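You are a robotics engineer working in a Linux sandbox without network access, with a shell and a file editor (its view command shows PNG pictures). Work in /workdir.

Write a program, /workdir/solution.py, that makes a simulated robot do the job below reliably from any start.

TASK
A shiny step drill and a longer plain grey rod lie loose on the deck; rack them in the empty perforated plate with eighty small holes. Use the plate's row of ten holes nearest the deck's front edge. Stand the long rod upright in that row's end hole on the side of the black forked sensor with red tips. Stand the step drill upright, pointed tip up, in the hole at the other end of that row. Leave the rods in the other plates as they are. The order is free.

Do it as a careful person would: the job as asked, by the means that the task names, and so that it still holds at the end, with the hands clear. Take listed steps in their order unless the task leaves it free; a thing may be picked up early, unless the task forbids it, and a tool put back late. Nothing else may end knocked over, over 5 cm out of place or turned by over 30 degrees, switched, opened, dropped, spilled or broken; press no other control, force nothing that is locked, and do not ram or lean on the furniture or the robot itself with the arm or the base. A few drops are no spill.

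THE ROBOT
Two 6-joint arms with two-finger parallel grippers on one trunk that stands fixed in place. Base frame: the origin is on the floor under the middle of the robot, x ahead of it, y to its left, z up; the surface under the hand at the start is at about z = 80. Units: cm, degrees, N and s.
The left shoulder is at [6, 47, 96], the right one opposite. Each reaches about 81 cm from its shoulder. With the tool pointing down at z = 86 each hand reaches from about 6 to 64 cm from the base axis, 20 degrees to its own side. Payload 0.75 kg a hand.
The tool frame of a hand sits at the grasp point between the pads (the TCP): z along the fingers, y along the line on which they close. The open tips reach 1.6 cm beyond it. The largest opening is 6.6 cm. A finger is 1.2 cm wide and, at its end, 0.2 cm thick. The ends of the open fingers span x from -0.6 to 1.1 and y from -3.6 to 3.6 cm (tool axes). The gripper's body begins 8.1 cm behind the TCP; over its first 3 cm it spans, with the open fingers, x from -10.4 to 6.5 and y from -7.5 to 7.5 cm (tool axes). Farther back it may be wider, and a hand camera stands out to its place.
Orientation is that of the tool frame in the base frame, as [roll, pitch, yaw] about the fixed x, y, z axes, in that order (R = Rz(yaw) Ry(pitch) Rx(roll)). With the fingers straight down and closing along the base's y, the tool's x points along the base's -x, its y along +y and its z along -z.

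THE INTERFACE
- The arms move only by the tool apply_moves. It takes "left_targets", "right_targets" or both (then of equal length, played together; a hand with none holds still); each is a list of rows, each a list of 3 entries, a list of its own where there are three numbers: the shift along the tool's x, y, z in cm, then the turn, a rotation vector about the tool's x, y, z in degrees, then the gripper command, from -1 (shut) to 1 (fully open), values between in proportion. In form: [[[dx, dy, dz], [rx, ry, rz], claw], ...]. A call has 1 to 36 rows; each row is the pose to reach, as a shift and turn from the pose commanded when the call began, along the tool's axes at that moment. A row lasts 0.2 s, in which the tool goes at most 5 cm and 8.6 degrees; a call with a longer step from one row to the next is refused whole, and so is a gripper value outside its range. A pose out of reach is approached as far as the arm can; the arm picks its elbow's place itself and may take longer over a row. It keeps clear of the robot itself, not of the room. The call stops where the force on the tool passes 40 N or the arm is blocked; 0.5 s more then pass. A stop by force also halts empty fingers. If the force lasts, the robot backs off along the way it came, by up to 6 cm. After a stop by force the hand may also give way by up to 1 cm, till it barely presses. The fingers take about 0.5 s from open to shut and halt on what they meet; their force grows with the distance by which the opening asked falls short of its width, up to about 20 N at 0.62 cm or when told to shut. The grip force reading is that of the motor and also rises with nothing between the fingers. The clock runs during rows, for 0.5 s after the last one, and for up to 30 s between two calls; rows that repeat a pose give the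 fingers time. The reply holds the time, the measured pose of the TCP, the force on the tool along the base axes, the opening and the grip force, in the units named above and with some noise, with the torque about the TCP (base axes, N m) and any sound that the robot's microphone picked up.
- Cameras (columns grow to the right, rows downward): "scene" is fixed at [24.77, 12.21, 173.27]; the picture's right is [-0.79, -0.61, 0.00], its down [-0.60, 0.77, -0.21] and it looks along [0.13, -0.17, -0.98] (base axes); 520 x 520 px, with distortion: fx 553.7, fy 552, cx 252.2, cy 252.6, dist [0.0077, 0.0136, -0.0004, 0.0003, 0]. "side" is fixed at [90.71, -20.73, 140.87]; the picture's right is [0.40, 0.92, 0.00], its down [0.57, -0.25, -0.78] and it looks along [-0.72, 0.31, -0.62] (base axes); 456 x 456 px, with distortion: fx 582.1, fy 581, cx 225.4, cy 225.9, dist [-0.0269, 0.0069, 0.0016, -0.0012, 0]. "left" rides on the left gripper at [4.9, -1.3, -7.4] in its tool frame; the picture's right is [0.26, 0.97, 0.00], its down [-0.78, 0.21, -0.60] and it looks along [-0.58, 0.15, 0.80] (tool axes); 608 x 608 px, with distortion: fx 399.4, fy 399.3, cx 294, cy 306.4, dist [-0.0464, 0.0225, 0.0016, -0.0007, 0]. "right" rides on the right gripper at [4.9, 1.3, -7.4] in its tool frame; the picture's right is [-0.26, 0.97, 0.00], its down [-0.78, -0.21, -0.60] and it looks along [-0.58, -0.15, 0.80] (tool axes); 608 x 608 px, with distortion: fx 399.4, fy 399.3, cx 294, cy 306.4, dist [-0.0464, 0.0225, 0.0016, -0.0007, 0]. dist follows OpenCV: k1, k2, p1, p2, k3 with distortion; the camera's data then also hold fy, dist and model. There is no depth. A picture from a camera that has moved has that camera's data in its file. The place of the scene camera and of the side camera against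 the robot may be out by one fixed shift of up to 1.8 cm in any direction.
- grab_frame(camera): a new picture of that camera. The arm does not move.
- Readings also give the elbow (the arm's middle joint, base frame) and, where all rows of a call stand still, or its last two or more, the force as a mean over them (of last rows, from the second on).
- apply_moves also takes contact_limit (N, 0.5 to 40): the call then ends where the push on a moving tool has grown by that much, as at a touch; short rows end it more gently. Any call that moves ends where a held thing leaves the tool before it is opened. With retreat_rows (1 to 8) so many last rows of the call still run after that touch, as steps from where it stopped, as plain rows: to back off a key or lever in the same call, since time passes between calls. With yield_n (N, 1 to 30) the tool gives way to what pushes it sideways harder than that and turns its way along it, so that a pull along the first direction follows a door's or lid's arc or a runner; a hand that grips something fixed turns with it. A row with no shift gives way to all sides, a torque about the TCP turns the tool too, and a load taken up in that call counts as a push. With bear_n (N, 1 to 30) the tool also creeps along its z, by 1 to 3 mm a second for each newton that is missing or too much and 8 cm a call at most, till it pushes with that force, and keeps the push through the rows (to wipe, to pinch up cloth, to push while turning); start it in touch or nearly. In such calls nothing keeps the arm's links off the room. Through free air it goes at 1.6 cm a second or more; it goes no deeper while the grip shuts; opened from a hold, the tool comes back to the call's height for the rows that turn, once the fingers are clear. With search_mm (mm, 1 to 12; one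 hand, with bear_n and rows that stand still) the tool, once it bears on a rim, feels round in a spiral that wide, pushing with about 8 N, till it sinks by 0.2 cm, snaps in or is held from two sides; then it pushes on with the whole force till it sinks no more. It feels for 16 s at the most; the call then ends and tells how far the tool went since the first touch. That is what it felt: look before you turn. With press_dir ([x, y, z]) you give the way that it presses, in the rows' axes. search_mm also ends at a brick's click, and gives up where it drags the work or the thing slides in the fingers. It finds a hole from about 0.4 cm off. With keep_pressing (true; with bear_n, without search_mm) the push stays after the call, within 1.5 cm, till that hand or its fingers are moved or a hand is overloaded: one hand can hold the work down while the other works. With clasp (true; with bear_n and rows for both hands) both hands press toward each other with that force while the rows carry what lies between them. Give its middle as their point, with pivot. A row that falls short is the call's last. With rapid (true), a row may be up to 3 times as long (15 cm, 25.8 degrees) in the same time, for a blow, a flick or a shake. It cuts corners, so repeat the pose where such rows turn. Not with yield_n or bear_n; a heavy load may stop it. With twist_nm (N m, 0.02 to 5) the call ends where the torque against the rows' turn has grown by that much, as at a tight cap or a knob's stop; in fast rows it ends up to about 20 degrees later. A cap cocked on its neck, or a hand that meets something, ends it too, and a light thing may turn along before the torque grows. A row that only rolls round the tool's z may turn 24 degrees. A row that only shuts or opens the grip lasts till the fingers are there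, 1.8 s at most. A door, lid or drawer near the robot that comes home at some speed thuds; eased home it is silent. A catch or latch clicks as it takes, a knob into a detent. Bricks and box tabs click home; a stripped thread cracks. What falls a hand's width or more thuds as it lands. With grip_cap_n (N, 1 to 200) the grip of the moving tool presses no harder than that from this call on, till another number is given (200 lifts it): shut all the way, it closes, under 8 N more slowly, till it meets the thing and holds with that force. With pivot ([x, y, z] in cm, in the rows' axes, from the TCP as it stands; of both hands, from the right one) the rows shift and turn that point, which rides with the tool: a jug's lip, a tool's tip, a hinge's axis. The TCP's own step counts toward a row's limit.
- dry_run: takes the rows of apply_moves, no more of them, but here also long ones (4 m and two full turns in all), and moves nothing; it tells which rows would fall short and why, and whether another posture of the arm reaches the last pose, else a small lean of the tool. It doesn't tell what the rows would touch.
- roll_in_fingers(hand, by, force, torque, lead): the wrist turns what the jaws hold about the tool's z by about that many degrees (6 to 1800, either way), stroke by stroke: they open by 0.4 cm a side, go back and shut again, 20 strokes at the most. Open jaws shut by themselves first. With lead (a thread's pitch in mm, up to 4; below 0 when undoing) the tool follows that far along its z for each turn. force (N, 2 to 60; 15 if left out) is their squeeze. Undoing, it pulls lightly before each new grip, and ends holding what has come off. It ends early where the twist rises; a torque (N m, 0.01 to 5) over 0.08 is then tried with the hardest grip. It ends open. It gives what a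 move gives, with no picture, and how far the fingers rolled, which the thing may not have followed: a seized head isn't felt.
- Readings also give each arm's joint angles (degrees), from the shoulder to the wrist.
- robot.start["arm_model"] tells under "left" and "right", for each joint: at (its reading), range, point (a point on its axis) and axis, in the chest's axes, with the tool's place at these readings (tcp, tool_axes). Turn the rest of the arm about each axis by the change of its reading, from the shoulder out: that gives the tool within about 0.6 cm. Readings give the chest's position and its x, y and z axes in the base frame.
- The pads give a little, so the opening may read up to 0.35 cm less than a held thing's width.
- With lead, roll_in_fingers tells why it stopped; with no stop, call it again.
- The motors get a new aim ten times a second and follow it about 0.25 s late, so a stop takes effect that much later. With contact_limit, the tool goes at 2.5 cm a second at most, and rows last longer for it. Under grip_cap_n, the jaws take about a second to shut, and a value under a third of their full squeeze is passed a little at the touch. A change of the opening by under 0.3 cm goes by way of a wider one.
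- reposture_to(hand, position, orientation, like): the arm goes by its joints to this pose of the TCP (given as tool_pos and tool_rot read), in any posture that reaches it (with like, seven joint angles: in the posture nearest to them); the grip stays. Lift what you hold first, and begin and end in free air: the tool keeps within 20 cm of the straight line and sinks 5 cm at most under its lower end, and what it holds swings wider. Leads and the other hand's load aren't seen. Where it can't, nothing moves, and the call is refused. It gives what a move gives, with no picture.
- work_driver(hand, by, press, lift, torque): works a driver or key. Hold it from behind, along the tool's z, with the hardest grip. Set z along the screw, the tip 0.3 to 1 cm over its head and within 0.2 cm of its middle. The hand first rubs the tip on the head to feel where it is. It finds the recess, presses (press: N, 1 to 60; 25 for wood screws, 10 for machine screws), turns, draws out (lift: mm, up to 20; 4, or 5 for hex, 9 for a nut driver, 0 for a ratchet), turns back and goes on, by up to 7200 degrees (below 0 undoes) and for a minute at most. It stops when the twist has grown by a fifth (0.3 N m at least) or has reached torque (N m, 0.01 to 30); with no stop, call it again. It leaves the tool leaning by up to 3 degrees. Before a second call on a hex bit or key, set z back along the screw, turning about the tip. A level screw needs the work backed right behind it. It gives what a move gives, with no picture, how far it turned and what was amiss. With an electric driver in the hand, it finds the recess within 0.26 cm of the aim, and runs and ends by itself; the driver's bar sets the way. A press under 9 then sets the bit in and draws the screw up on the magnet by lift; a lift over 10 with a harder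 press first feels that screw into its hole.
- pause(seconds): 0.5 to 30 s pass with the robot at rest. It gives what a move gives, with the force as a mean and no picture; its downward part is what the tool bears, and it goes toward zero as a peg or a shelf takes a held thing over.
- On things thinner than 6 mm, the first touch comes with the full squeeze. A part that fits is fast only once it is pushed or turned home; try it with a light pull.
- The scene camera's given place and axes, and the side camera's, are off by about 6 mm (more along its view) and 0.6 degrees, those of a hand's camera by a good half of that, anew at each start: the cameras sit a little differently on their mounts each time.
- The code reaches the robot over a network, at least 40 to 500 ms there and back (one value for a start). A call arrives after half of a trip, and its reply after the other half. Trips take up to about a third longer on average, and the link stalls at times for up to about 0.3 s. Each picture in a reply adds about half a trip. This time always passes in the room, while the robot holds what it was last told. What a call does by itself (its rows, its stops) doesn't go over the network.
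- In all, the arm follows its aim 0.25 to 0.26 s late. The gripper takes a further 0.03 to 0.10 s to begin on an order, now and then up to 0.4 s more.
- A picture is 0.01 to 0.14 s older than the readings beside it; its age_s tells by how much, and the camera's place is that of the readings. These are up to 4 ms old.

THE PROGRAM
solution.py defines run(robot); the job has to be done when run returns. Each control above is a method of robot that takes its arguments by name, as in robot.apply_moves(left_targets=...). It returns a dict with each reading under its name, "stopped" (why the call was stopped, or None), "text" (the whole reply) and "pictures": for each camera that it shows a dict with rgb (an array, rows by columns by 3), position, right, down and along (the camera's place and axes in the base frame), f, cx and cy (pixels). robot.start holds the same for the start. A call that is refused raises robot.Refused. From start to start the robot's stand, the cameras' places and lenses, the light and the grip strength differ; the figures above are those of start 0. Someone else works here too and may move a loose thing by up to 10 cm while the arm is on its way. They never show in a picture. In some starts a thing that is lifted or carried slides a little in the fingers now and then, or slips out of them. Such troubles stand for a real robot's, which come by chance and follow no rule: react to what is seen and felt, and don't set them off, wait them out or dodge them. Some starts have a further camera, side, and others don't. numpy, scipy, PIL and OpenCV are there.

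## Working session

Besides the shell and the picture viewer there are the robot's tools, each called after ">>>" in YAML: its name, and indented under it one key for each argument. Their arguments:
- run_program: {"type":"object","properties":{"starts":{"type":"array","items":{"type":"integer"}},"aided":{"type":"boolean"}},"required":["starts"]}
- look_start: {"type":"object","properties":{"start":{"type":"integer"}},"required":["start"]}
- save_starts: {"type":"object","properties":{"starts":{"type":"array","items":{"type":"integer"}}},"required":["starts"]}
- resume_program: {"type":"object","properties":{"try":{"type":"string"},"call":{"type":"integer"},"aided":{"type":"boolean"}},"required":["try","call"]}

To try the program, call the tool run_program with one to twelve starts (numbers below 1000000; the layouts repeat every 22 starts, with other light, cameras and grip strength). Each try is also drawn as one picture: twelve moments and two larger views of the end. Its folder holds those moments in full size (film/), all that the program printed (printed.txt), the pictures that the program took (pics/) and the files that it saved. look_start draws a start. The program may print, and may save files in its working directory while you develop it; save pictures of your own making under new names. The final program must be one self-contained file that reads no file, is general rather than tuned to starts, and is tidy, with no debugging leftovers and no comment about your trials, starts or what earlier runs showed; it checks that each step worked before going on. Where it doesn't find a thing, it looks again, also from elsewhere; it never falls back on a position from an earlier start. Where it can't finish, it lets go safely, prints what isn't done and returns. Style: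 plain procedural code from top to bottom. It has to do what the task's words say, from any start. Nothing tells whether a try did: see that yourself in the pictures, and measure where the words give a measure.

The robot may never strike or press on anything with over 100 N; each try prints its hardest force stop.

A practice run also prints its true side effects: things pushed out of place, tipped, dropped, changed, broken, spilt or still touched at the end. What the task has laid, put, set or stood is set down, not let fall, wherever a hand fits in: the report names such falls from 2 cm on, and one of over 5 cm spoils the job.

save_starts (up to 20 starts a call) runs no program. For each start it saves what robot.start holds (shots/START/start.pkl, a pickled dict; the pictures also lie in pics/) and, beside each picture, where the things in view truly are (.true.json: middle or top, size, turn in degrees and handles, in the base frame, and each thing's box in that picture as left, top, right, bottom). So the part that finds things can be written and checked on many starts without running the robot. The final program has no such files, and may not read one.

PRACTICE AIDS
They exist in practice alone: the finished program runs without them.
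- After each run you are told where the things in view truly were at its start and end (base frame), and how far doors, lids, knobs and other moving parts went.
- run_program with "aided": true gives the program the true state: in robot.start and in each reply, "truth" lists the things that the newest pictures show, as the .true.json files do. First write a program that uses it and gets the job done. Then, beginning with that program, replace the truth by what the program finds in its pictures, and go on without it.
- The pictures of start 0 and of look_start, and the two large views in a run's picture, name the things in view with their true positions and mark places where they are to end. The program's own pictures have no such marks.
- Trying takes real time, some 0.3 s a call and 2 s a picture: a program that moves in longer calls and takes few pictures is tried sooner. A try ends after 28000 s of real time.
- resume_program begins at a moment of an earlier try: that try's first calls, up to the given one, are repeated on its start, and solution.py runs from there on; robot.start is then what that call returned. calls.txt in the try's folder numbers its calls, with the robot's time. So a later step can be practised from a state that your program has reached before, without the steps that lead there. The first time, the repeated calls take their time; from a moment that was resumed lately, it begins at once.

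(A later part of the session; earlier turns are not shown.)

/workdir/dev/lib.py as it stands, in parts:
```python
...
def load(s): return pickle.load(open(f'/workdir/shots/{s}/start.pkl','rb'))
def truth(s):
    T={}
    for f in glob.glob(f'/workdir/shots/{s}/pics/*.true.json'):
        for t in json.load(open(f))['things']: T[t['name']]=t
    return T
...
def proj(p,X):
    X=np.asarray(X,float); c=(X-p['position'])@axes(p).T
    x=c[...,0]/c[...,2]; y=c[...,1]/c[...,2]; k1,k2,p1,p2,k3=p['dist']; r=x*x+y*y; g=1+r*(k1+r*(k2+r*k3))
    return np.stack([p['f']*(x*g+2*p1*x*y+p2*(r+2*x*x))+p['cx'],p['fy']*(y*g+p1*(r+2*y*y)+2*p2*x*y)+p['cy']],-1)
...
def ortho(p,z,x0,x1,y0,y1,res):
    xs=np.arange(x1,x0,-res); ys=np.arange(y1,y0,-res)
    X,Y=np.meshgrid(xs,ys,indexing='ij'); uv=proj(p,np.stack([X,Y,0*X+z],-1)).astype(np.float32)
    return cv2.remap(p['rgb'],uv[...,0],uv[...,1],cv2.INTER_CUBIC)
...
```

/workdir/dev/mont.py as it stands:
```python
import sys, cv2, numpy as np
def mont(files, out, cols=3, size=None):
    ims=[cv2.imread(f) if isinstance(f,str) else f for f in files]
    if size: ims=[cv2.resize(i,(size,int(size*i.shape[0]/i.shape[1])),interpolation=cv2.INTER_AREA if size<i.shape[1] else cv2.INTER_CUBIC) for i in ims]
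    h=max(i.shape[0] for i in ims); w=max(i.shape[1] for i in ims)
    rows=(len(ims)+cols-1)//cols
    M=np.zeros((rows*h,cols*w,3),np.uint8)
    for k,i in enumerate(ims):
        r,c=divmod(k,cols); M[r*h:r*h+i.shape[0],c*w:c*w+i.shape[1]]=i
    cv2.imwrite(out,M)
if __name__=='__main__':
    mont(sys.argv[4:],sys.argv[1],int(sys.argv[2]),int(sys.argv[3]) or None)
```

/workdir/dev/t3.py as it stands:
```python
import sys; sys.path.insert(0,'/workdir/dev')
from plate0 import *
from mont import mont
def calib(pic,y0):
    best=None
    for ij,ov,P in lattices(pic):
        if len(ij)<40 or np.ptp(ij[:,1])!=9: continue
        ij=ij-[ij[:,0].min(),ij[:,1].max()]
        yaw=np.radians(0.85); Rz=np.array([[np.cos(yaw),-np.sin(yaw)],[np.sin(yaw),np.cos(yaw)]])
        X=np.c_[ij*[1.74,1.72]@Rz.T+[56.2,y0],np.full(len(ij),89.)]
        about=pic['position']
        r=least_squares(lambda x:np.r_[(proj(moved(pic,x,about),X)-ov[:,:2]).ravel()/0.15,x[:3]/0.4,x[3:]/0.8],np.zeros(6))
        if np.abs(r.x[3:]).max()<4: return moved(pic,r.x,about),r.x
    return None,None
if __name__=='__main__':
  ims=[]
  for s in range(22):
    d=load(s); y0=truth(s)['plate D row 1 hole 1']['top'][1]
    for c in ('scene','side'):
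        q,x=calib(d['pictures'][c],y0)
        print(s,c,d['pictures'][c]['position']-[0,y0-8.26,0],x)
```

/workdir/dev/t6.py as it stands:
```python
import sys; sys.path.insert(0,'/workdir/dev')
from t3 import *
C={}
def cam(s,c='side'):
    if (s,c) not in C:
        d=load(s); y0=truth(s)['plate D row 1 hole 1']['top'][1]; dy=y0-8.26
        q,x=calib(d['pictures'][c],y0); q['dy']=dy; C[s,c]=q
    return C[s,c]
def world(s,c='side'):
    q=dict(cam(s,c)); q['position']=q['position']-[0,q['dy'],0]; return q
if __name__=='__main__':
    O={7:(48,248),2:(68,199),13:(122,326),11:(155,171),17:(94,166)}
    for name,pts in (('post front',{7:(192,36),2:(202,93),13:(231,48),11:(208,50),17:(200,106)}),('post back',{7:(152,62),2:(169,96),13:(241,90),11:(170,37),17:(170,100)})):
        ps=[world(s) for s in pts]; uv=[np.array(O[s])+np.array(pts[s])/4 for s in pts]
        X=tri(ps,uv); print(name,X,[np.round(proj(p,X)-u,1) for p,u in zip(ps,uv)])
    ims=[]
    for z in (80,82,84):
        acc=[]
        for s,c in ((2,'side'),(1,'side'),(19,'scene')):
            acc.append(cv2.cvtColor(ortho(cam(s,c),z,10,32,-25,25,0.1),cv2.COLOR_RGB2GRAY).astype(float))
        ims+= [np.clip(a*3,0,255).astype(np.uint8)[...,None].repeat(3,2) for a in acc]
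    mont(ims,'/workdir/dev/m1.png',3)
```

View /workdir/dev/m1.png

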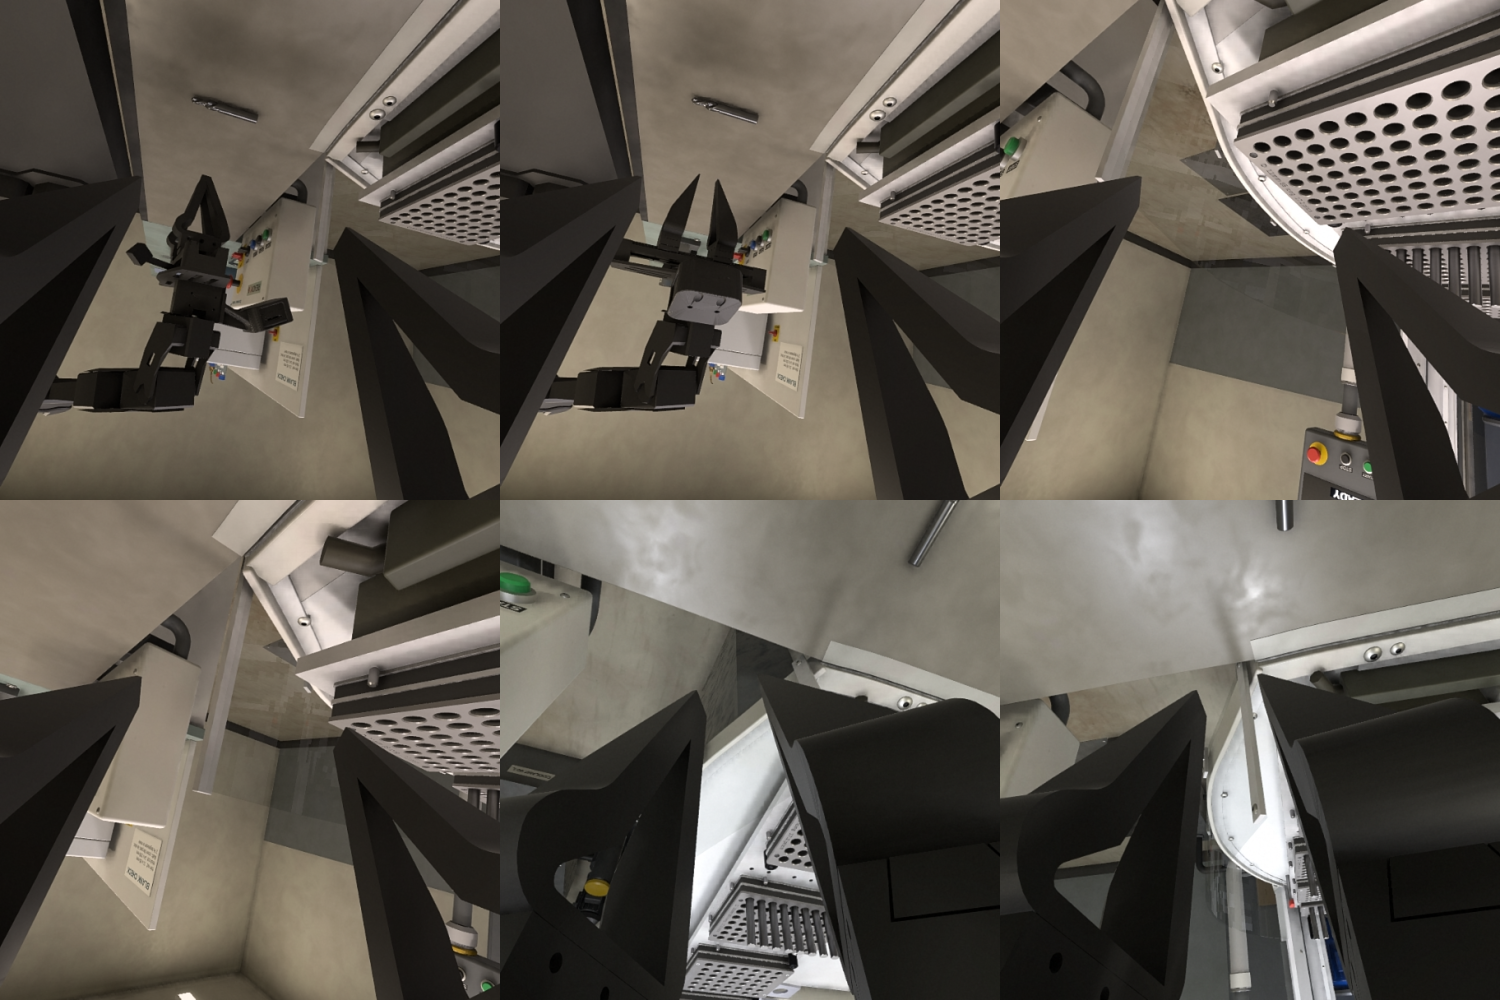

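```bash
cd /workdir; cat > dev/t7.py <<'E'
import sys; sys.path.insert(0,'/workdir/dev')
from plate0 import *
from mont import mont
L=pickle.load(open('runs/005_start3/log.pkl','rb'))
ims=[]; last=None; n=0
for tag,r in L:
    if 'clock' in r: last=r; continue
    pic=r['pictures'].get('left'); n+=1
    if n>2: break
    P=np.array(last['right_tool_pos']); R=Rot.from_euler('xyz',last['right_tool_rot'],degrees=True).as_matrix()
    a=R[:,0] if n==1 else R[:,1]
    res=0.04
    us=np.arange(-14,12,res); vs=np.arange(-24,4,res)
    V,U=np.meshgrid(vs,us,indexing='ij'); X=P+U[...,None]*a+V[...,None]*R[:,2]
    uv=proj(pic,X).astype(np.float32); im=cv2.remap(pic['rgb'],uv[...,0],uv[...,1],cv2.INTER_CUBIC)[:,:,::-1]
    im=(255*(im/255.)**0.55).astype(np.uint8).copy()
    for u in range(-14,12,2):
        for v in range(-24,4,2): cv2.circle(im,(int((u+14)/res),int((v+24)/res)),2,(0,0,255) if u==0 or v==0 else (0,255,0),-1)
    ims.append(im)
mont(ims,'dev/m1.png',2)
E
python3 dev/t7.py
```

```text
(no output)
```

View /workdir/dev/m1.png

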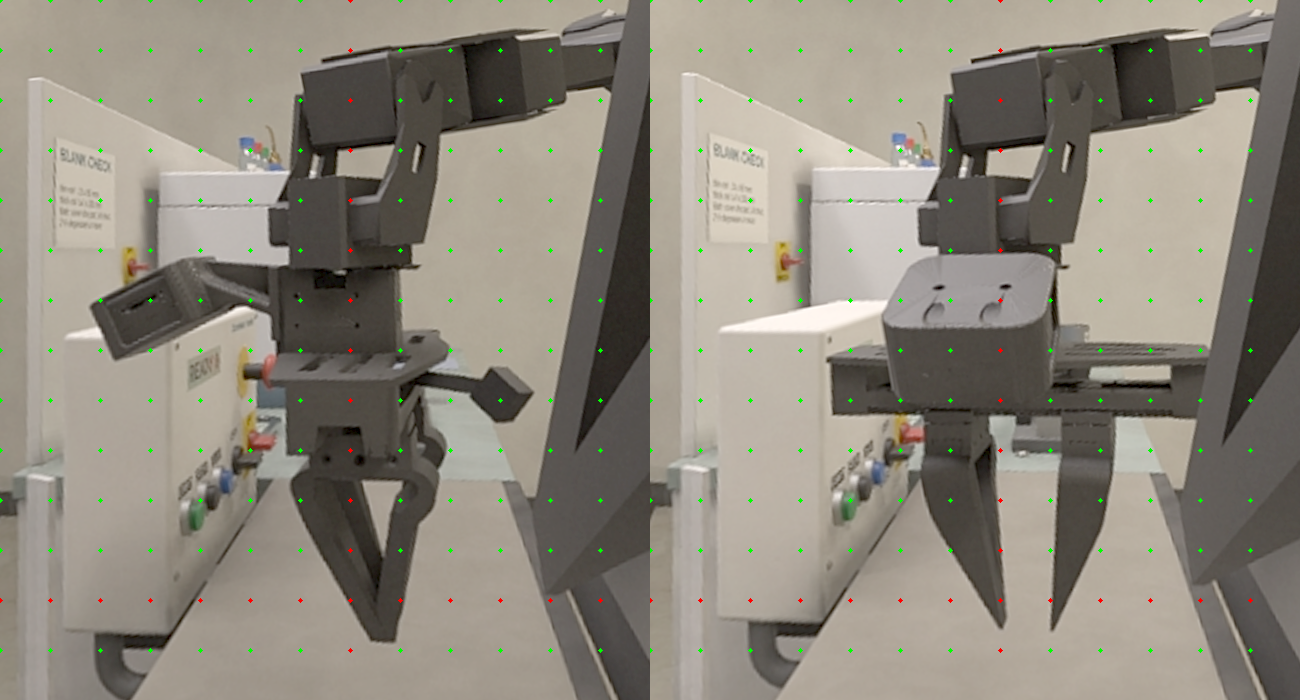

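```bash
cd /workdir; cat > dev/t8.py <<'E'
import sys; sys.path.insert(0,'/workdir/dev')
from t6 import *
cams=[]
for s in range(22):
    for c in ('scene','side'):
        try: q=world(s,c)
        except Exception: continue
        g=np.log(cv2.cvtColor(q['rgb'],cv2.COLOR_RGB2GRAY).astype(np.float32)+10)
        q['rgb']=g-cv2.GaussianBlur(g,(0,0),4); cams.append(q)
zs=np.arange(74,97,0.5); sc=[]
for z in zs:
    A=np.array([ortho(q,z,36,72,-26,26,0.2) for q in cams])
    m=A.mean(0); sc.append(cv2.GaussianBlur(m*m,(0,0),2)/(cv2.GaussianBlur((A*A).mean(0),(0,0),2)+1e-4))
sc=np.array(sc); H=zs[sc.argmax(0)]; C=sc.max(0)
im=cv2.applyColorMap(((H-74)/23*255).astype(np.uint8),cv2.COLORMAP_TURBO); im[C<0.15]=0
im=cv2.resize(im,None,fx=5,fy=5,interpolation=cv2.INTER_NEAREST)
for i in range(5,H.shape[0],7):
    for j in range(5,H.shape[1],10):
        if C[i,j]>0.15: cv2.putText(im,'%.1f'%H[i,j],(j*5-15,i*5+4),0,0.38,(255,255,255) if H[i,j]<80 else (0,0,0))
for x in range(40,72,4): cv2.putText(im,'x%d'%x,(0,int((72-x)*25)),0,0.5,(255,255,255))
for y in range(-24,26,4): cv2.putText(im,'y%d'%y,(int((26-y)*25),12),0,0.5,(255,255,255))
cv2.imwrite('dev/m1.png',im)
E
python3 dev/t8.py
```

```text
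(no output)
```

View /workdir/dev/m1.png

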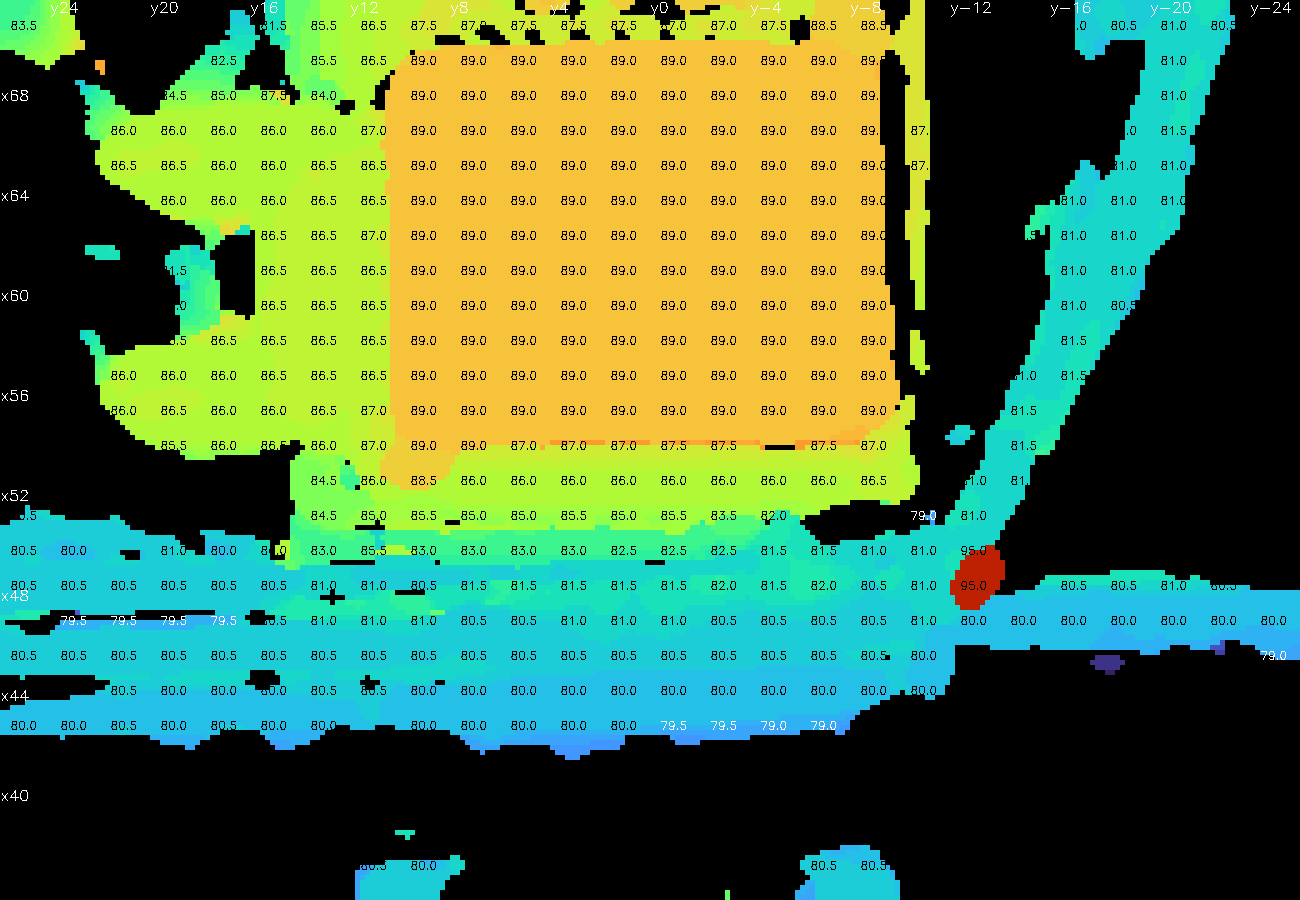

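```bash
cd /workdir; cat > dev/t9.py <<'E'
import sys; sys.path.insert(0,'/workdir/dev')
from lib import *; from mont import mont
ims=[]
for s in (0,1,4,5,7,10,12,13,16,19):
    d=load(s); T=truth(s)
    for c in ('scene','right','left'):
        for n in ('step drill','long carbide rod'):
            if (c=='right' and n!='step drill') or (c=='left' and n=='step drill'): continue
            x,y,z=T[n]['centre']
            ims.append(cv2.resize(ortho(d['pictures'][c],80.55,x-9,x+9,y-4,y+4,0.1)[:,:,::-1],None,fx=1.8,fy=1.8))
mont(ims,'dev/m1.png',10+2)
E
python3 dev/t9.py
```

```text
(no output)
```

View /workdir/dev/m1.png

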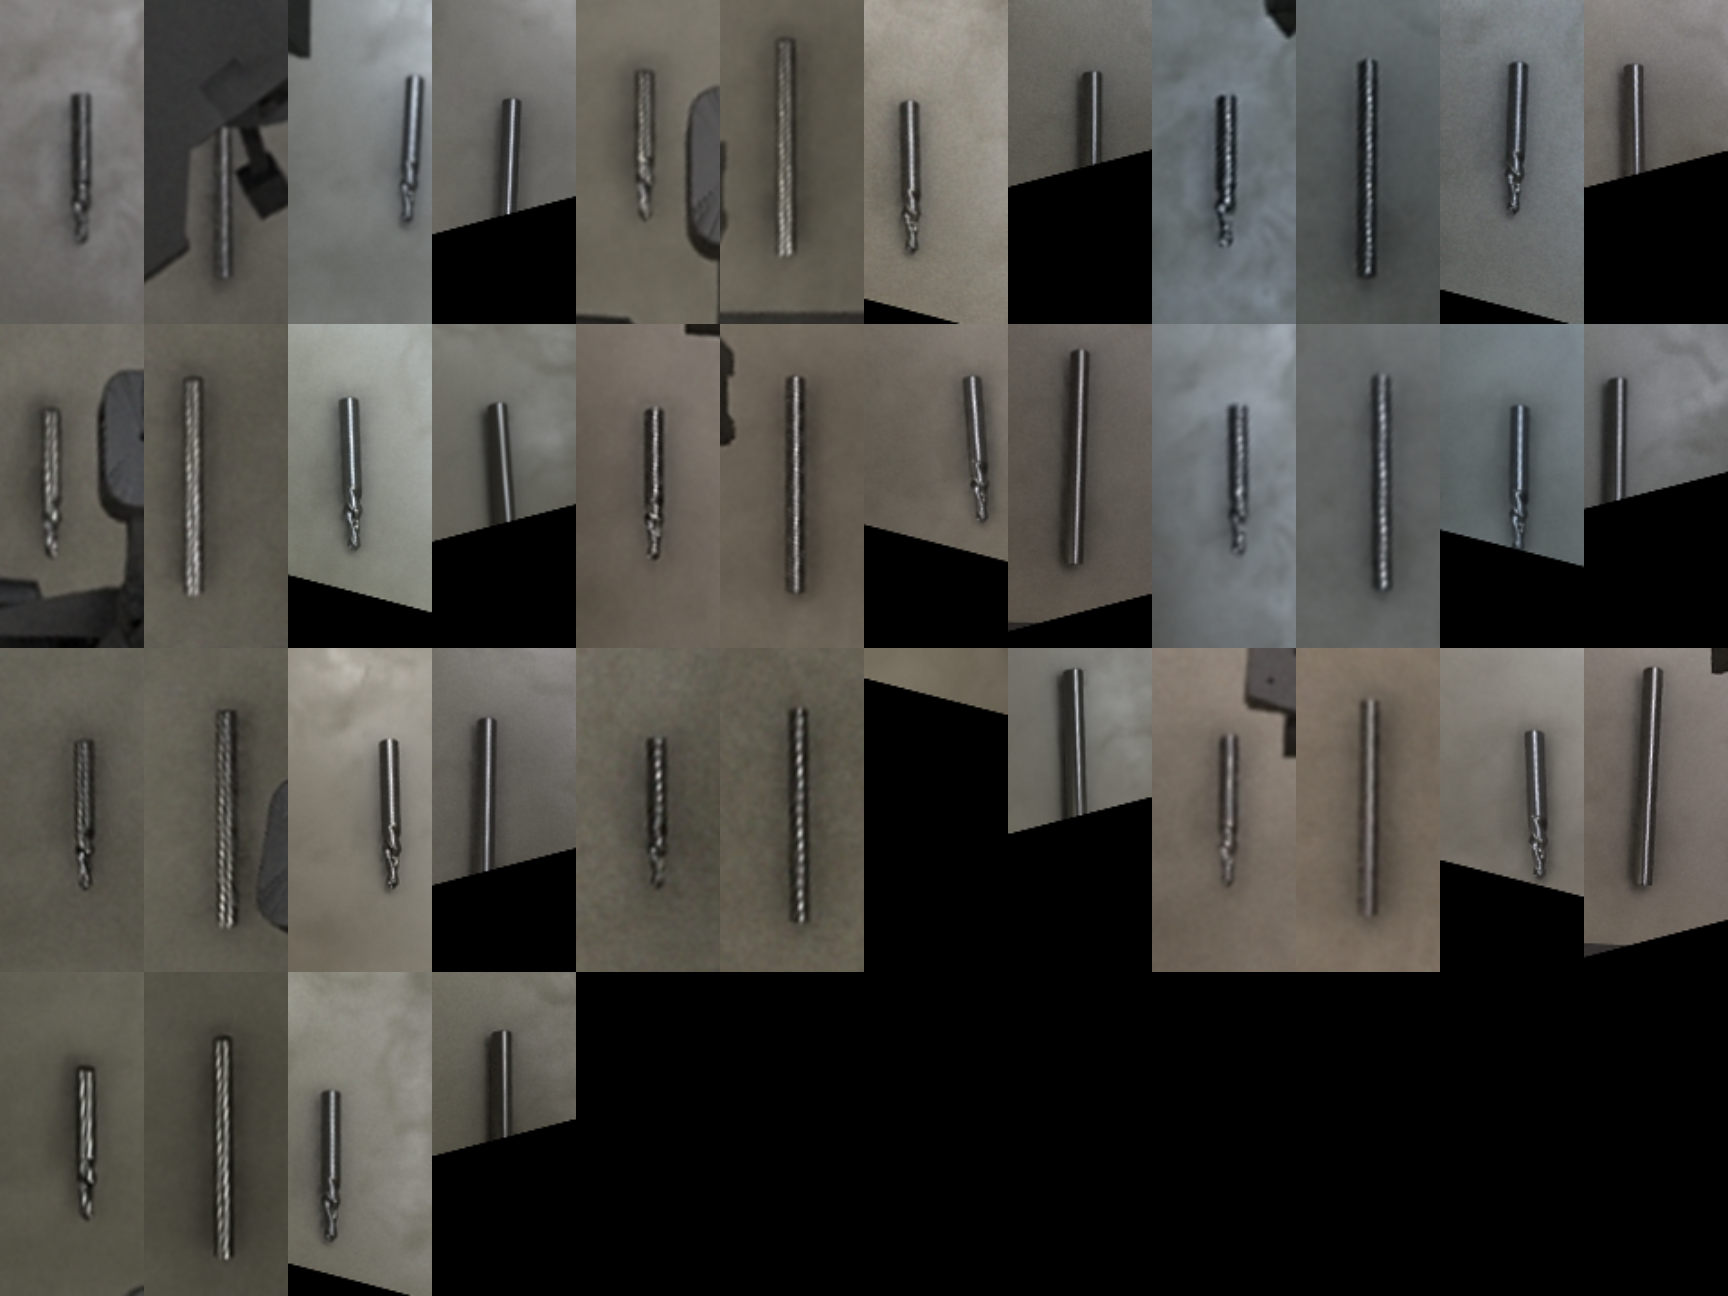

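```bash
cd /workdir; mkdir -p src; cat > src/a_head.py <<'E'
"""Rack the step drill and the long rod in the end holes of the empty plate's front row."""
import cv2
import numpy as np
from scipy.optimize import least_squares
from scipy.spatial import cKDTree
from scipy.spatial.transform import Rotation

UP = np.array([0.0, 0.0, 1.0])
OTHER = {"left": "right", "right": "left"}

DECK_Z = 80.0
PLATE_Z = 89.0
HOLE_DEPTH = 2.5
PITCH = np.array([1.74, 1.72])
RADIUS = 0.55
LENGTH = {"drill": 8.2, "rod": 11.8}

S = {}


# ---------------------------------------------------------------- geometry

def unit(v):
    v = np.asarray(v, float)
    return v / np.linalg.norm(v, axis=-1, keepdims=True)


def turn(rotvec):
    return Rotation.from_rotvec(rotvec, degrees=True).as_matrix()


def turn_of(matrix):
    return Rotation.from_matrix(matrix).as_rotvec(degrees=True)


def heading(degrees):
    return np.array([np.cos(np.radians(degrees)), np.sin(np.radians(degrees)), 0.0])


def bearing(v):
    return float(np.degrees(np.arctan2(v[1], v[0])))


def leaning(azimuth, lean):
    """Tool axes: the fingers lean from straight down toward the azimuth, camera underneath."""
    return turn([0, 0, azimuth]) @ turn([0, 180 - lean, 0])


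E
cat > src/b_cam.py <<'E'
# ---------------------------------------------------------------- cameras

def camera_of(picture):
    u, _, v = np.linalg.svd(np.array([picture["right"], picture["down"], picture["along"]], float))
    rgb = np.asarray(picture["rgb"], np.uint8)
    return {"at": np.array(picture["position"], float), "axes": u @ v, "rgb": rgb,
            "grey": cv2.cvtColor(rgb, cv2.COLOR_RGB2GRAY).astype(np.float32),
            "K": np.array([[picture["f"], 0, picture["cx"]],
                           [0, picture.get("fy", picture["f"]), picture["cy"]], [0, 0, 1.0]]),
            "dist": np.array(picture.get("dist", np.zeros(5)), float)}


def project(cam, points):
    """Pixels of points; those behind or far beside the camera land outside the picture."""
    c = (np.asarray(points, float) - cam["at"]) @ cam["axes"].T
    depth = np.maximum(c[..., 2], 1e-3)
    x, y = np.clip(c[..., 0] / depth, -1.3, 1.3), np.clip(c[..., 1] / depth, -1.3, 1.3)
    k1, k2, p1, p2, k3 = cam["dist"]
    r = x * x + y * y
    g = 1 + r * (k1 + r * (k2 + r * k3))
    K = cam["K"]
    return np.stack([K[0, 0] * (x * g + 2 * p1 * x * y + p2 * (r + 2 * x * x)) + K[0, 2],
                     K[1, 1] * (y * g + p1 * (r + 2 * y * y) + 2 * p2 * x * y) + K[1, 2]], -1)


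def rays(cam, pixels):
    flat = cv2.undistortPoints(np.asarray(pixels, float).reshape(-1, 1, 2), cam["K"], cam["dist"]).reshape(-1, 2)
    return unit(np.c_[flat, np.ones(len(flat))] @ cam["axes"])


def on_level(cam, pixels, z):
    d = rays(cam, pixels)
    return cam["at"] + d * ((z - cam["at"][2]) / np.minimum(d[:, 2], -1e-3))[:, None]


def in_view(cam, pixels, border=2):
    rows, columns = cam["grey"].shape
    return ((pixels[..., 0] > border) & (pixels[..., 0] < columns - 1 - border)
            & (pixels[..., 1] > border) & (pixels[..., 1] < rows - 1 - border))


def sample(image, pixels):
    flat = pixels.reshape(-1, pixels.shape[-2], 2).astype(np.float32)
    values = cv2.remap(image, flat[..., 0], flat[..., 1], cv2.INTER_LINEAR, borderMode=cv2.BORDER_REPLICATE)
    return values.reshape(pixels.shape[:-1])


def shifted(cam, change):
    """The camera turned by change[:3] (degrees, base axes) and moved by change[3:]."""
    return dict(cam, at=cam["at"] + change[3:6], axes=cam["axes"] @ turn(change[:3]).T)


E
cat > src/c_deck.py <<'E'
# ---------------------------------------------------------------- things lying on the deck

def deck_patch(cam, origin, along, a, b):
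    """Log brightness of the level of a lying rod's axis, on a grid along and across a direction."""
    points = origin + a[:, None, None] * along + b[None, :, None] * np.cross(UP, along)
    pixels = project(cam, points)
    return np.log(sample(cam["grey"], pixels) + 10), in_view(cam, pixels)


def measure_bar(cam, middle, along, length):
    """Ends, direction and flutes of a bar on the deck, or None if it isn't a whole, free bar."""
    step = 0.05
    a, b = np.arange(-length / 2 - 1.6, length / 2 + 1.6, step), np.arange(-1.8, 1.81, step)
    blur = max(1.0, 0.7 * np.linalg.norm(cam["at"] - middle) / cam["K"][0, 0] / step)
    for _ in range(3):
        patch, seen = deck_patch(cam, middle, along, a, b)
        patch = cv2.GaussianBlur(patch, (0, 0), blur)
        across, lengthwise = np.abs(np.gradient(patch, axis=1)) / step, np.abs(np.gradient(patch, axis=0)) / step
        busy = cv2.blur(across, (int(2 * RADIUS / step) + 3, 1))
        body = np.abs(a) < length / 2 - 0.5
        centres = b[np.argmax(busy[body] * (np.abs(b) < 0.9), axis=1)]
        slope, offset = np.polyfit(a[body], centres, 1)
        middle = middle + offset * np.cross(UP, along)
        along = unit(along + slope * np.cross(UP, along))
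    core = np.abs(b) < 0.4
    profile = across[:, core].mean(1)
    level = np.median(profile[body])
    inside = np.flatnonzero(profile > 0.35 * level)
    runs = np.split(inside, np.flatnonzero(np.diff(inside) > 0.5 / step) + 1)
    run_ = max(runs, key=len)
    if len(run_) < 4 / step or run_[0] < 0.6 / step or run_[-1] > len(a) - 0.6 / step:
        return None
    first, last = run_[0], run_[-1]
    near = slice(first - 10, last + 11)
    if not seen[near][:, np.abs(b) < 1.0].all():
        return None
    beyond = np.r_[patch[first - 11:first - 7, core].mean(), patch[last + 8:last + 12, core].mean()]
    flanks = np.r_[np.median(patch[near][:, b < -1.2]), np.median(patch[near][:, b > 1.2])]
    calm = np.median(across[near][:, np.abs(b) > 1.2])
    if np.ptp(np.r_[beyond, flanks]) > 0.6 or level < max(0.35, 3.5 * calm):
        return None
    n = int(2.4 / step)
    flutes = [lengthwise[first + 8:first + 8 + n, core].mean(), lengthwise[last - 8 - n:last - 8, core].mean()]
    sign = 1 if flutes[0] > flutes[1] else -1
    return {"middle": middle + along * (a[first] + a[last]) / 2, "to_foot": sign * along,
            "length": a[last] - a[first], "flutes": max(flutes) / (min(flutes) + 0.03), "contrast": level / calm}


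def bars_on_deck(cam):
    step = 0.1
    xs, ys = np.arange(16, 52, step), np.arange(-50, 50, step)
    origin = np.array([0, 0, DECK_Z + RADIUS])
    patch, seen = deck_patch(cam, origin, heading(0), xs, ys)
    patch = cv2.GaussianBlur(patch, (0, 0), 0.7)
    ground = cv2.medianBlur(np.clip((patch - 2) * 70, 0, 255).astype(np.uint8), 41) / 70 + 2
    bars = []
    for contrast in (0.3, 0.2, 0.45, 0.13):
        mask = ((np.abs(patch - ground) > contrast) & seen).astype(np.uint8)
        mask = cv2.morphologyEx(mask, cv2.MORPH_CLOSE, cv2.getStructuringElement(cv2.MORPH_ELLIPSE, (7, 7)))
        for outline in cv2.findContours(mask, cv2.RETR_LIST, cv2.CHAIN_APPROX_SIMPLE)[0]:
            (column, row), (w, h), angle = cv2.minAreaRect(outline)
            if not (6.0 < max(w, h) * step < 14.5 and 0.5 < min(w, h) * step < 2.6):
                continue
            middle = origin + [xs[0] + row * step, ys[0] + column * step, 0]
            if any(np.linalg.norm(middle - bar["middle"]) < 1.0 for bar in bars):
                continue
            bar = measure_bar(cam, middle, heading(90 - angle if w > h else -angle), max(w, h) * step)
            if bar:
                bars.append(bar)
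    return bars


E
cat src/a_head.py src/b_cam.py src/c_deck.py > dev/core.py
cat > dev/t10.py <<'E'
import sys,time; sys.path.insert(0,'/workdir/dev')
from lib import load,truth
from core import *
np.set_printoptions(precision=1,suppress=True)
for s in range(22):
    d=load(s); T=truth(s)
    for c in d['pictures']:
        out=[]
        for b in bars_on_deck(camera_of(d['pictures'][c])):
            n=min(('step drill','long carbide rod'),key=lambda n:np.linalg.norm(b['middle']-T[n]['centre']))
            e=np.linalg.norm(b['middle']-T[n]['centre'])
            out.append('%s L%.1f f%.1f c%.0f a%.0f'%((n[0] if e<5 else 'FALSE%s'%b['middle'][:2]),b['length'],b['flutes'],b['contrast'],bearing(b['to_foot'])))
        print('%d %s: %s'%(s,c,'; '.join(sorted(out))),end=' || ')
    print()
E
time python3 dev/t10.py
```

```text
0 scene: FALSE[ 25.7 -46.4] L8.0 f0.9 c36 a-29; s L8.4 f2.6 c26 a2 || 0 right: l L11.5 f0.8 c23 a-4; s L8.1 f4.8 c61 a-4 || 0 left:  || 0 side: l L13.4 f1.4 c5 a-178; s L9.1 f2.3 c8 a-4 || 
1 scene: FALSE[ 16.3 -32.1] L5.9 f1.3 c69 a-93; FALSE[ 19.5 -17.1] L6.9 f2.3 c41 a90; FALSE[30.5 10. ] L6.1 f1.1 c51 a90; l L11.9 f1.0 c6 a-1; s L8.5 f4.1 c6 a-1 || 1 right: s L8.5 f4.0 c31 a-0 || 1 left:  || 1 side: l L11.9 f1.3 c9 a-179; s L7.8 f1.3 c13 a2 || 
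2 scene: l L11.9 f1.1 c8 a-0; s L8.3 f3.8 c10 a-2 || 2 right: s L8.4 f6.0 c37 a4 || 2 left:  || 2 side: l L12.1 f1.2 c6 a0; s L8.5 f1.9 c13 a4 || 
3 scene: FALSE[28.1 33.9] L7.2 f1.1 c10 a-142; FALSE[29.  19.3] L7.2 f1.9 c8 a91; l L12.0 f2.0 c6 a-179; s L8.4 f1.3 c7 a-179 || 3 right:  || 3 left:  || 3 side: l L12.4 f1.6 c10 a-180; s L8.0 f1.4 c14 a0 || 
4 scene: FALSE[51.7  0.6] L7.0 f2.7 c39 a91; l L11.9 f0.8 c18 a-1; s L7.8 f3.1 c34 a-0 || 4 right: s L8.4 f5.5 c32 a-3 || 4 left:  || 4 side: l L12.2 f1.7 c9 a-179; s L8.4 f1.1 c15 a1 || 
5 scene: FALSE[19.1 19.3] L6.3 f1.5 c17 a89; FALSE[21.5 19.8] L6.2 f1.5 c19 a87; FALSE[21.9 32.9] L5.1 f2.2 c17 a-89; l L11.9 f1.2 c8 a-0; s L8.4 f2.9 c8 a-1 || 5 right: FALSE[ 49.4 -35.1] L6.2 f2.0 c7 a-37; s L8.4 f6.0 c32 a1 || 5 left:  || 5 side: l L12.7 f2.3 c5 a179; s L8.8 f1.7 c7 a-4 || 
6 scene: l L11.9 f1.0 c8 a0; s L8.5 f3.4 c8 a-3 || 6 right: s L8.4 f6.2 c47 a1 || 6 left: l L12.1 f1.0 c28 a-1; s L8.2 f2.5 c36 a-8 || 6 side: l L12.2 f1.2 c7 a1; s L6.4 f1.8 c8 a5; s L6.4 f1.8 c8 a5 || 
7 scene: FALSE[33.6 19.2] L9.5 f1.6 c8 a-85; FALSE[36.1  9.7] L7.0 f4.1 c22 a95; FALSE[38.6 10.4] L7.0 f6.1 c37 a-90; l L11.9 f0.8 c15 a-180; s L8.4 f3.3 c25 a-0 || 7 right: s L8.0 f4.2 c37 a5 || 7 left: l L11.9 f0.8 c35 a-1 || 7 side: s L9.1 f1.3 c5 a-2 || 
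8 scene: FALSE[39.5 18.1] L6.8 f2.4 c9 a89; FALSE[42.  18.6] L6.2 f1.5 c20 a-92; l L11.9 f0.9 c13 a180 || 8 right: s L8.3 f5.3 c51 a-3 || 8 left:  || 8 side: l L13.1 f1.9 c4 a-179; s L9.1 f1.2 c5 a0 || 
9 scene: FALSE[ 41.8 -14.9] L4.5 f1.0 c24 a-79; FALSE[ 48.2 -40.7] L6.8 f0.9 c7 a-91; s L8.5 f1.0 c18 a2 || 9 right:  || 9 left:  || 9 side: l L12.9 f1.6 c6 a-180; s L8.9 f1.9 c14 a-3 || 
10 scene: FALSE[47.3  6. ] L7.0 f1.5 c12 a101; FALSE[47.4  6.1] L7.1 f2.3 c27 a96; l L11.9 f0.9 c17 a0; s L7.9 f2.0 c44 a0 || 10 right:  || 10 left:  || 10 side: l L12.6 f2.5 c28 a-0; s L8.7 f2.7 c32 a2 || 
11 scene: l L12.0 f1.0 c7 a-0; s L8.5 f3.6 c11 a-1 || 11 right: FALSE[49.7 -8.1] L6.0 f2.0 c9 a20; s L8.2 f6.4 c45 a5 || 11 left:  || 11 side: FALSE[ 20.1 -35.4] L7.0 f0.9 c26 a86; l L11.9 f0.9 c9 a175; s L8.1 f4.9 c11 a-0 || 
12 scene: FALSE[ 18.8 -12.2] L7.6 f1.9 c17 a-89; FALSE[23.4 28.4] L6.7 f6.0 c38 a92; FALSE[25.8 28.7] L6.2 f1.3 c24 a91; FALSE[27.4 -1.4] L8.2 f1.2 c10 a-6; l L12.1 f1.4 c9 a-1; s L8.3 f3.3 c11 a-1 || 12 right: s L8.3 f6.7 c67 a0 || 12 left:  || 12 side: l L12.2 f1.9 c8 a177; s L8.4 f1.1 c13 a-1 || 
13 scene: FALSE[41.3 13. ] L7.1 f5.0 c10 a91; l L11.9 f1.0 c13 a0; s L8.3 f1.3 c20 a0 || 13 right:  || 13 left:  || 13 side: l L12.2 f0.9 c15 a-179; s L8.6 f1.7 c16 a-2 || 
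14 scene: FALSE[ 31.1 -40. ] L7.2 f0.9 c21 a-50; FALSE[ 32.6 -30.6] L6.7 f2.2 c11 a36; FALSE[ 35.6 -24.8] L5.6 f1.4 c16 a-92; FALSE[18.   7.3] L6.8 f1.0 c14 a86; FALSE[18.6 21. ] L6.6 f1.0 c24 a89; l L12.0 f0.9 c8 a-0; s L8.6 f2.6 c7 a-1 || 14 right:  || 14 left: l L11.5 f0.8 c28 a-176; s L8.0 f2.9 c39 a-1 || 14 side: l L13.5 f2.3 c4 a-179; s L9.4 f1.1 c7 a179 || 
15 scene: FALSE[ 24.8 -14.9] L6.7 f2.1 c12 a-94; FALSE[ 27.3 -15.4] L5.9 f1.1 c15 a90; FALSE[ 28.  -18.5] L6.4 f2.6 c5 a-66; FALSE[18.3 13.7] L6.9 f0.9 c14 a87; l L12.1 f1.0 c9 a-1; s L8.5 f3.9 c8 a-2 || 15 right: s L8.4 f4.2 c27 a4 || 15 left: l L11.9 f0.8 c23 a2; s L8.3 f4.1 c40 a-2 || 15 side: l L11.7 f0.8 c8 a-2; s L8.2 f2.4 c14 a3 || 
16 scene: FALSE[32.  22.7] L9.8 f0.9 c7 a-84; FALSE[34.7 12.9] L7.5 f2.5 c15 a93; FALSE[37.  16.8] L13.6 f2.9 c19 a-83; l L12.0 f0.8 c9 a2; s L7.5 f2.1 c16 a1 || 16 right:  || 16 left: l L12.1 f0.9 c29 a-2 || 16 side: l L12.5 f1.0 c7 a-179; s L8.7 f1.0 c8 a-180 || 
17 scene: FALSE[ 19.4 -35.6] L7.8 f0.8 c61 a-41; FALSE[23.3  6.4] L6.1 f1.3 c23 a87; FALSE[23.9 19.8] L6.3 f2.3 c33 a90; l L9.3 f1.0 c8 a-180; s L8.3 f2.4 c13 a0 || 17 right: s L8.1 f4.9 c32 a-4 || 17 left:  || 17 side: l L12.0 f0.8 c6 a-1; s L8.0 f3.2 c6 a1 || 
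18 scene: FALSE[38.1 18.1] L6.7 f3.0 c9 a88; FALSE[40.5 18.3] L5.8 f1.1 c17 a-96; FALSE[40.6 19.3] L7.8 f1.2 c17 a-96; l L12.0 f1.3 c15 a179 || 18 right:  || 18 left:  || 18 side: l L12.8 f2.0 c8 a-179; s L8.9 f2.3 c11 a-1 || 
19 scene: FALSE[16.3 13.2] L7.1 f1.4 c40 a92; FALSE[18.5 26.7] L6.3 f1.0 c30 a94; FALSE[18.8 13.7] L6.6 f1.9 c29 a90; FALSE[29.3 17.2] L8.1 f0.9 c18 a-5; l L12.2 f1.0 c10 a0; s L8.5 f3.4 c14 a-2 || 19 right: s L8.3 f5.2 c43 a-1 || 19 left:  || 19 side: l L13.0 f1.4 c6 a-1; s L9.0 f1.4 c10 a-2 || 
20 scene: l L12.0 f1.5 c9 a-1; s L8.4 f3.6 c11 a-4 || 20 right: s L8.4 f4.6 c43 a-6 || 20 left: l L11.8 f1.0 c26 a-3 || 20 side: l L12.2 f1.1 c9 a-0; s L8.4 f2.1 c20 a-0 || 
21 scene: FALSE[46.4 16.1] L6.9 f1.2 c17 a-89; l L12.0 f1.0 c15 a-179; s L7.8 f1.6 c13 a2 || 21 right:  || 21 left:  || 21 side: l L12.5 f1.1 c4 a0; s L8.6 f1.4 c7 a2 || 
real	0m5.331s
user	0m4.809s
sys	0m0.769s
```

```bash
cd /workdir; cat > src/d_arm.py <<'E'
# ---------------------------------------------------------------- arms

JOINTS = [0, 1, 3, 4, 5, 6]


def read_arm_models(start):
    chest = np.array(start["chest position"], float)
    for hand in OTHER:
        m = start["arm_model"][hand]
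        u, _, v = np.linalg.svd(np.array(m["tool_axes"], float).T)
        S[hand] = {"at": np.array(m["at"], float)[JOINTS], "range": np.array(m["range"], float)[JOINTS],
                   "point": np.array(m["point"], float)[JOINTS] + chest, "axis": unit(np.array(m["axis"])[JOINTS]),
                   "tcp": np.array(m["tcp"], float) + chest, "tool": u @ v, "claw": 1.0}


def forward(hand, q):
    """Tool place, tool axes and the tool's motion (cm, degrees) for a degree of each joint."""
    arm = S[hand]
    R, t, points, axes = np.eye(3), np.zeros(3), [], []
    for step, point, axis in zip(turn((q - arm["at"])[:, None] * arm["axis"]), arm["point"], arm["axis"]):
        points.append(R @ point + t)
        axes.append(R @ axis)
        t, R = t + R @ (point - step @ point), R @ step
    p = R @ arm["tcp"] + t
    return p, R @ arm["tool"], np.c_[np.radians(np.cross(axes, p - np.array(points))), axes].T


def inverse(hand, p, R, seed=None):
    """Joint angles with the elbow and wrist bent the usual way, or None if there are none."""
    low, high = S[hand]["range"].T + [[4], [-4]]
    low[2], low[4] = 22, 12
    weight = np.array([1, 1, 1, 0.3, 0.3, 0.3])
    for start in ([seed] if seed is not None else []) + [[45, 25, 75, 0, 60, roll] for roll in (0, -110, 110)]:
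        q = np.clip(np.array(start, float), low, high)
        for _ in range(40):
            here, axes, J = forward(hand, q)
            miss, J = weight * np.r_[p - here, turn_of(R @ axes.T)], weight[:, None] * J
            if np.linalg.norm(miss) < 0.01:
                return q
            step = np.linalg.solve(J.T @ J + 2e-4 * np.eye(6), J.T @ miss)
            q = np.clip(q + step * min(1, 30 / np.abs(step).max()), low, high)
    return None


def pose(hand):
    now = S["now"]
    return (np.array(now[hand + "_tool_pos"], float),
            Rotation.from_euler("xyz", now[hand + "_tool_rot"], degrees=True).as_matrix())


def joints(hand):
    return np.array(S["now"][hand + "_joint angles"], float)[JOINTS]


def gap(hand):
    return float(S["now"][hand + "_finger_gap"])


def look(name):
    return camera_of(S["robot"].grab_frame(camera=name)["pictures"][name])


def play(hand, steps, **options):
    """One call through (shift, turn) pairs in base axes, counted from the present command."""
    R = pose(hand)[1]
    rows = [[(R.T @ shift).tolist(), (R.T @ rotvec).tolist(), S[hand]["claw"]] for shift, rotvec in steps]
    S["now"] = S["robot"].apply_moves(**{hand + "_targets": rows}, **options)
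    return S["now"]["stopped"] is None


def nudge(hand, shift, rotvec=(0, 0, 0), speed=2.0, **options):
    shift, rotvec = np.array(shift, float), np.array(rotvec, float)
    n = int(np.clip(np.ceil(max(np.linalg.norm(shift) / speed, np.linalg.norm(rotvec) / 5)), 1, 35))
    return play(hand, [(shift * k / n, rotvec * k / n) for k in [*range(1, n + 1), n]], **options)


def set_claw(hand, opening):
    S[hand]["claw"] = float(np.clip(opening / 3.3 - 1, -1, 1))
    play(hand, [(np.zeros(3), np.zeros(3))] * 4)


def travel(hand, p, R, speed=2.5):
    """Straight to a pose, the wrist turning as its joints run evenly; tells whether it got there."""
    q0 = joints(hand)
    q1 = inverse(hand, p, R, q0)
    if q1 is None:
        return False
    p0 = pose(hand)[0]
    n = int(np.ceil(max(np.linalg.norm(p - p0) / speed, np.linalg.norm(q1 - q0) / 6.5, 2)))
    places = [p0 + (p - p0) * k / n for k in range(n + 1)]
    axes = [forward(hand, q0 + (q1 - q0) * k / n)[1] for k in range(n + 1)]
    for first in range(0, n, 18):
        steps = [(places[k] - places[first], turn_of(axes[k] @ axes[first].T))
                 for k in range(first + 1, min(first + 18, n) + 1)]
        if not play(hand, fine_enough(steps)):
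            return False
    here, now = pose(hand)
    miss, twist = p - here, turn_of(R @ now.T)
    if np.linalg.norm(miss) > 1.0 or np.linalg.norm(twist) > 3:
        nudge(hand, 0.7 * miss, 0.7 * twist)
    return np.linalg.norm(p - pose(hand)[0]) < 2.0


def fine_enough(steps):
    """The same way with a row put in wherever one would be too long."""
    rows, last = [], (np.zeros(3), np.zeros(3))
    for shift, rotvec in steps:
        if np.linalg.norm(turn_of(turn(rotvec) @ turn(last[1]).T)) > 8.3:
            rows.append(((shift + last[0]) / 2, (rotvec + last[1]) / 2))
        last = (shift, rotvec)
        rows.append(last)
    return rows


E
cat src/a_head.py src/b_cam.py src/c_deck.py src/d_arm.py > dev/core.py
cat > dev/t11.py <<'E'
import sys,time; sys.path.insert(0,'/workdir/dev')
from lib import load,truth
from core import *
np.set_printoptions(precision=0,suppress=True)
read_arm_models(load(0))
print(leaning(0,0), leaning(0,60).round(2).tolist())
G=np.array([0.2,0,1.1])
def pickR(foot,t): 
    t=np.radians(t); z=foot*np.cos(t)-UP*np.sin(t); x=foot*np.sin(t)+UP*np.cos(t); return np.c_[x,np.cross(z,x),z]
for y0 in (0,-5,-10):
    print('y0',y0)
    for hand,p,az in (('right',[31.5,-8+y0,80.55],0),('right',[31.5,-8+y0,80.55],-30),('right',[31.5,-8+y0,80.55],30),('left',[31,10+y0,80.55],0),('left',[30,10+y0,80.55],180)):
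        R=pickR(heading(az),60); print(' pick',hand,az,inverse(hand,np.array(p)-R@G,R))
    for az in (-10,-20,-30):
        R=leaning(az,60); print(' drill',az,[inverse('right',np.array([56.4,-7.2+y0,z])-R@G,R) for z in (98,91.5)])
    for az in (-70,-55,-20,-10):
        R=leaning(az,60); print(' rod',az,[inverse('left',np.array([56.2,8.3+y0,z])-R@G,R) for z in (98,91.5)])
E
python3 dev/t11.py
```

```text
[[-1.  0.  0.]
 [ 0.  1.  0.]
 [-0.  0. -1.]] [[-0.5, 0.0, 0.87], [0.0, 1.0, 0.0], [-0.87, 0.0, -0.5]]
y0 0
 pick right 0 [ 69.  29. 104. -43.  44. -80.]
 pick right -30 [ 70.  37.  89. -33.  64. -63.]
 pick right 30 [  64.   24.  115.  -47.   23. -105.]
 pick left 0 [ 69.  27. 109. -45.  42. -78.]
 pick left 180 [47. 43. 77. 22. 82. 39.]
 drill -10 [array([ 53.,  42.,  59., -62.,  61.,  86.]), array([ 53.,  46.,  64., -67.,  57.,  96.])]
 drill -20 [array([ 54.,  50.,  43., -60.,  74.,  85.]), array([ 54.,  53.,  50., -63.,  70.,  94.])]
 drill -30 [None, None]
 rod -70 [array([ 26.,  31.,  78.,  66.,  41., -85.]), array([ 26.,  37.,  82.,  77.,  38., -99.])]
 rod -55 [array([ 31.,  26.,  86.,  66.,  23., -77.]), array([  31.,   32.,   90.,   90.,   21., -102.])]
 rod -20 [array([ 44.,  26.,  86., -66.,  23.,  77.]), array([ 44.,  32.,  90., -89.,  21., 102.])]
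 rod -10 [array([ 48.,  29.,  81., -67.,  35.,  83.]), array([ 48.,  35.,  85., -80.,  33., 100.])]
y0 -5
 pick right 0 [ 67.  23. 116. -48.  39. -76.]
 pick right -30 [ 68.  30. 102. -36.  58. -60.]
 pick right 30 [ 60.  18. 125. -56.  18. -99.]
 pick left 0 [ 71.  33.  97. -40.  47. -82.]
 pick left 180 [50. 50. 63. 23. 87. 45.]
 drill -10 [array([ 49.,  33.,  75., -65.,  55.,  91.]), array([ 49.,  38.,  79., -72.,  52., 102.])]
 drill -20 [array([ 51.,  39.,  64., -63.,  67.,  92.]), array([ 51.,  44.,  68., -66.,  63., 101.])]
 drill -30 [array([ 52.,  47.,  49., -61.,  80.,  91.]), array([ 52.,  51.,  55., -62.,  75., 100.])]
 rod -70 [array([ 31.,  36.,  69.,  61.,  38., -76.]), array([ 31.,  41.,  74.,  72.,  35., -91.])]
 rod -55 [array([ 36.,  32.,  77.,  54.,  21., -62.]), array([ 36.,  37.,  82.,  80.,  17., -89.])]
 rod -20 [array([ 49.,  33.,  74., -59.,  29.,  71.]), array([ 49.,  38.,  79., -76.,  25.,  90.])]
 rod -10 [array([ 51.,  37.,  68., -61.,  41.,  77.]), array([ 51.,  42.,  72., -71.,  37.,  91.])]
y0 -10
 pick right 0 [ 63.  18. 126. -53.  34. -72.]
 pick right -30 [ 65.  24. 113. -39.  52. -58.]
 pick right 30 [ 56.  13. 135. -68.  13. -90.]
 pick left 0 [ 73.  40.  83. -37.  54. -86.]
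 pick left 180 [54. 61. 41. 24. 96. 52.]
 drill -10 [array([ 45.,  26.,  86., -69.,  50.,  95.]), array([ 45.,  32.,  90., -77.,  47., 108.])]
 drill -20 [array([ 47.,  31.,  78., -66.,  61.,  96.]), array([ 47.,  37.,  82., -71.,  58., 107.])]
 drill -30 [array([ 48.,  38.,  67., -62.,  73.,  97.]), array([ 48.,  42.,  71., -65.,  69., 106.])]
 rod -70 [array([ 36.,  43.,  58.,  53.,  38., -66.]), array([ 36.,  47.,  63.,  64.,  33., -79.])]
 rod -55 [array([ 40.,  38.,  66.,  38.,  21., -43.]), array([ 40.,  43.,  71.,  59.,  15., -66.])]
 rod -20 [array([ 52.,  42.,  59., -53.,  35.,  64.]), array([ 52.,  46.,  64., -65.,  31.,  79.])]
 rod -10 [array([ 55.,  47.,  49., -55.,  48.,  70.]), array([ 55.,  51.,  55., -63.,  43.,  81.])]
```

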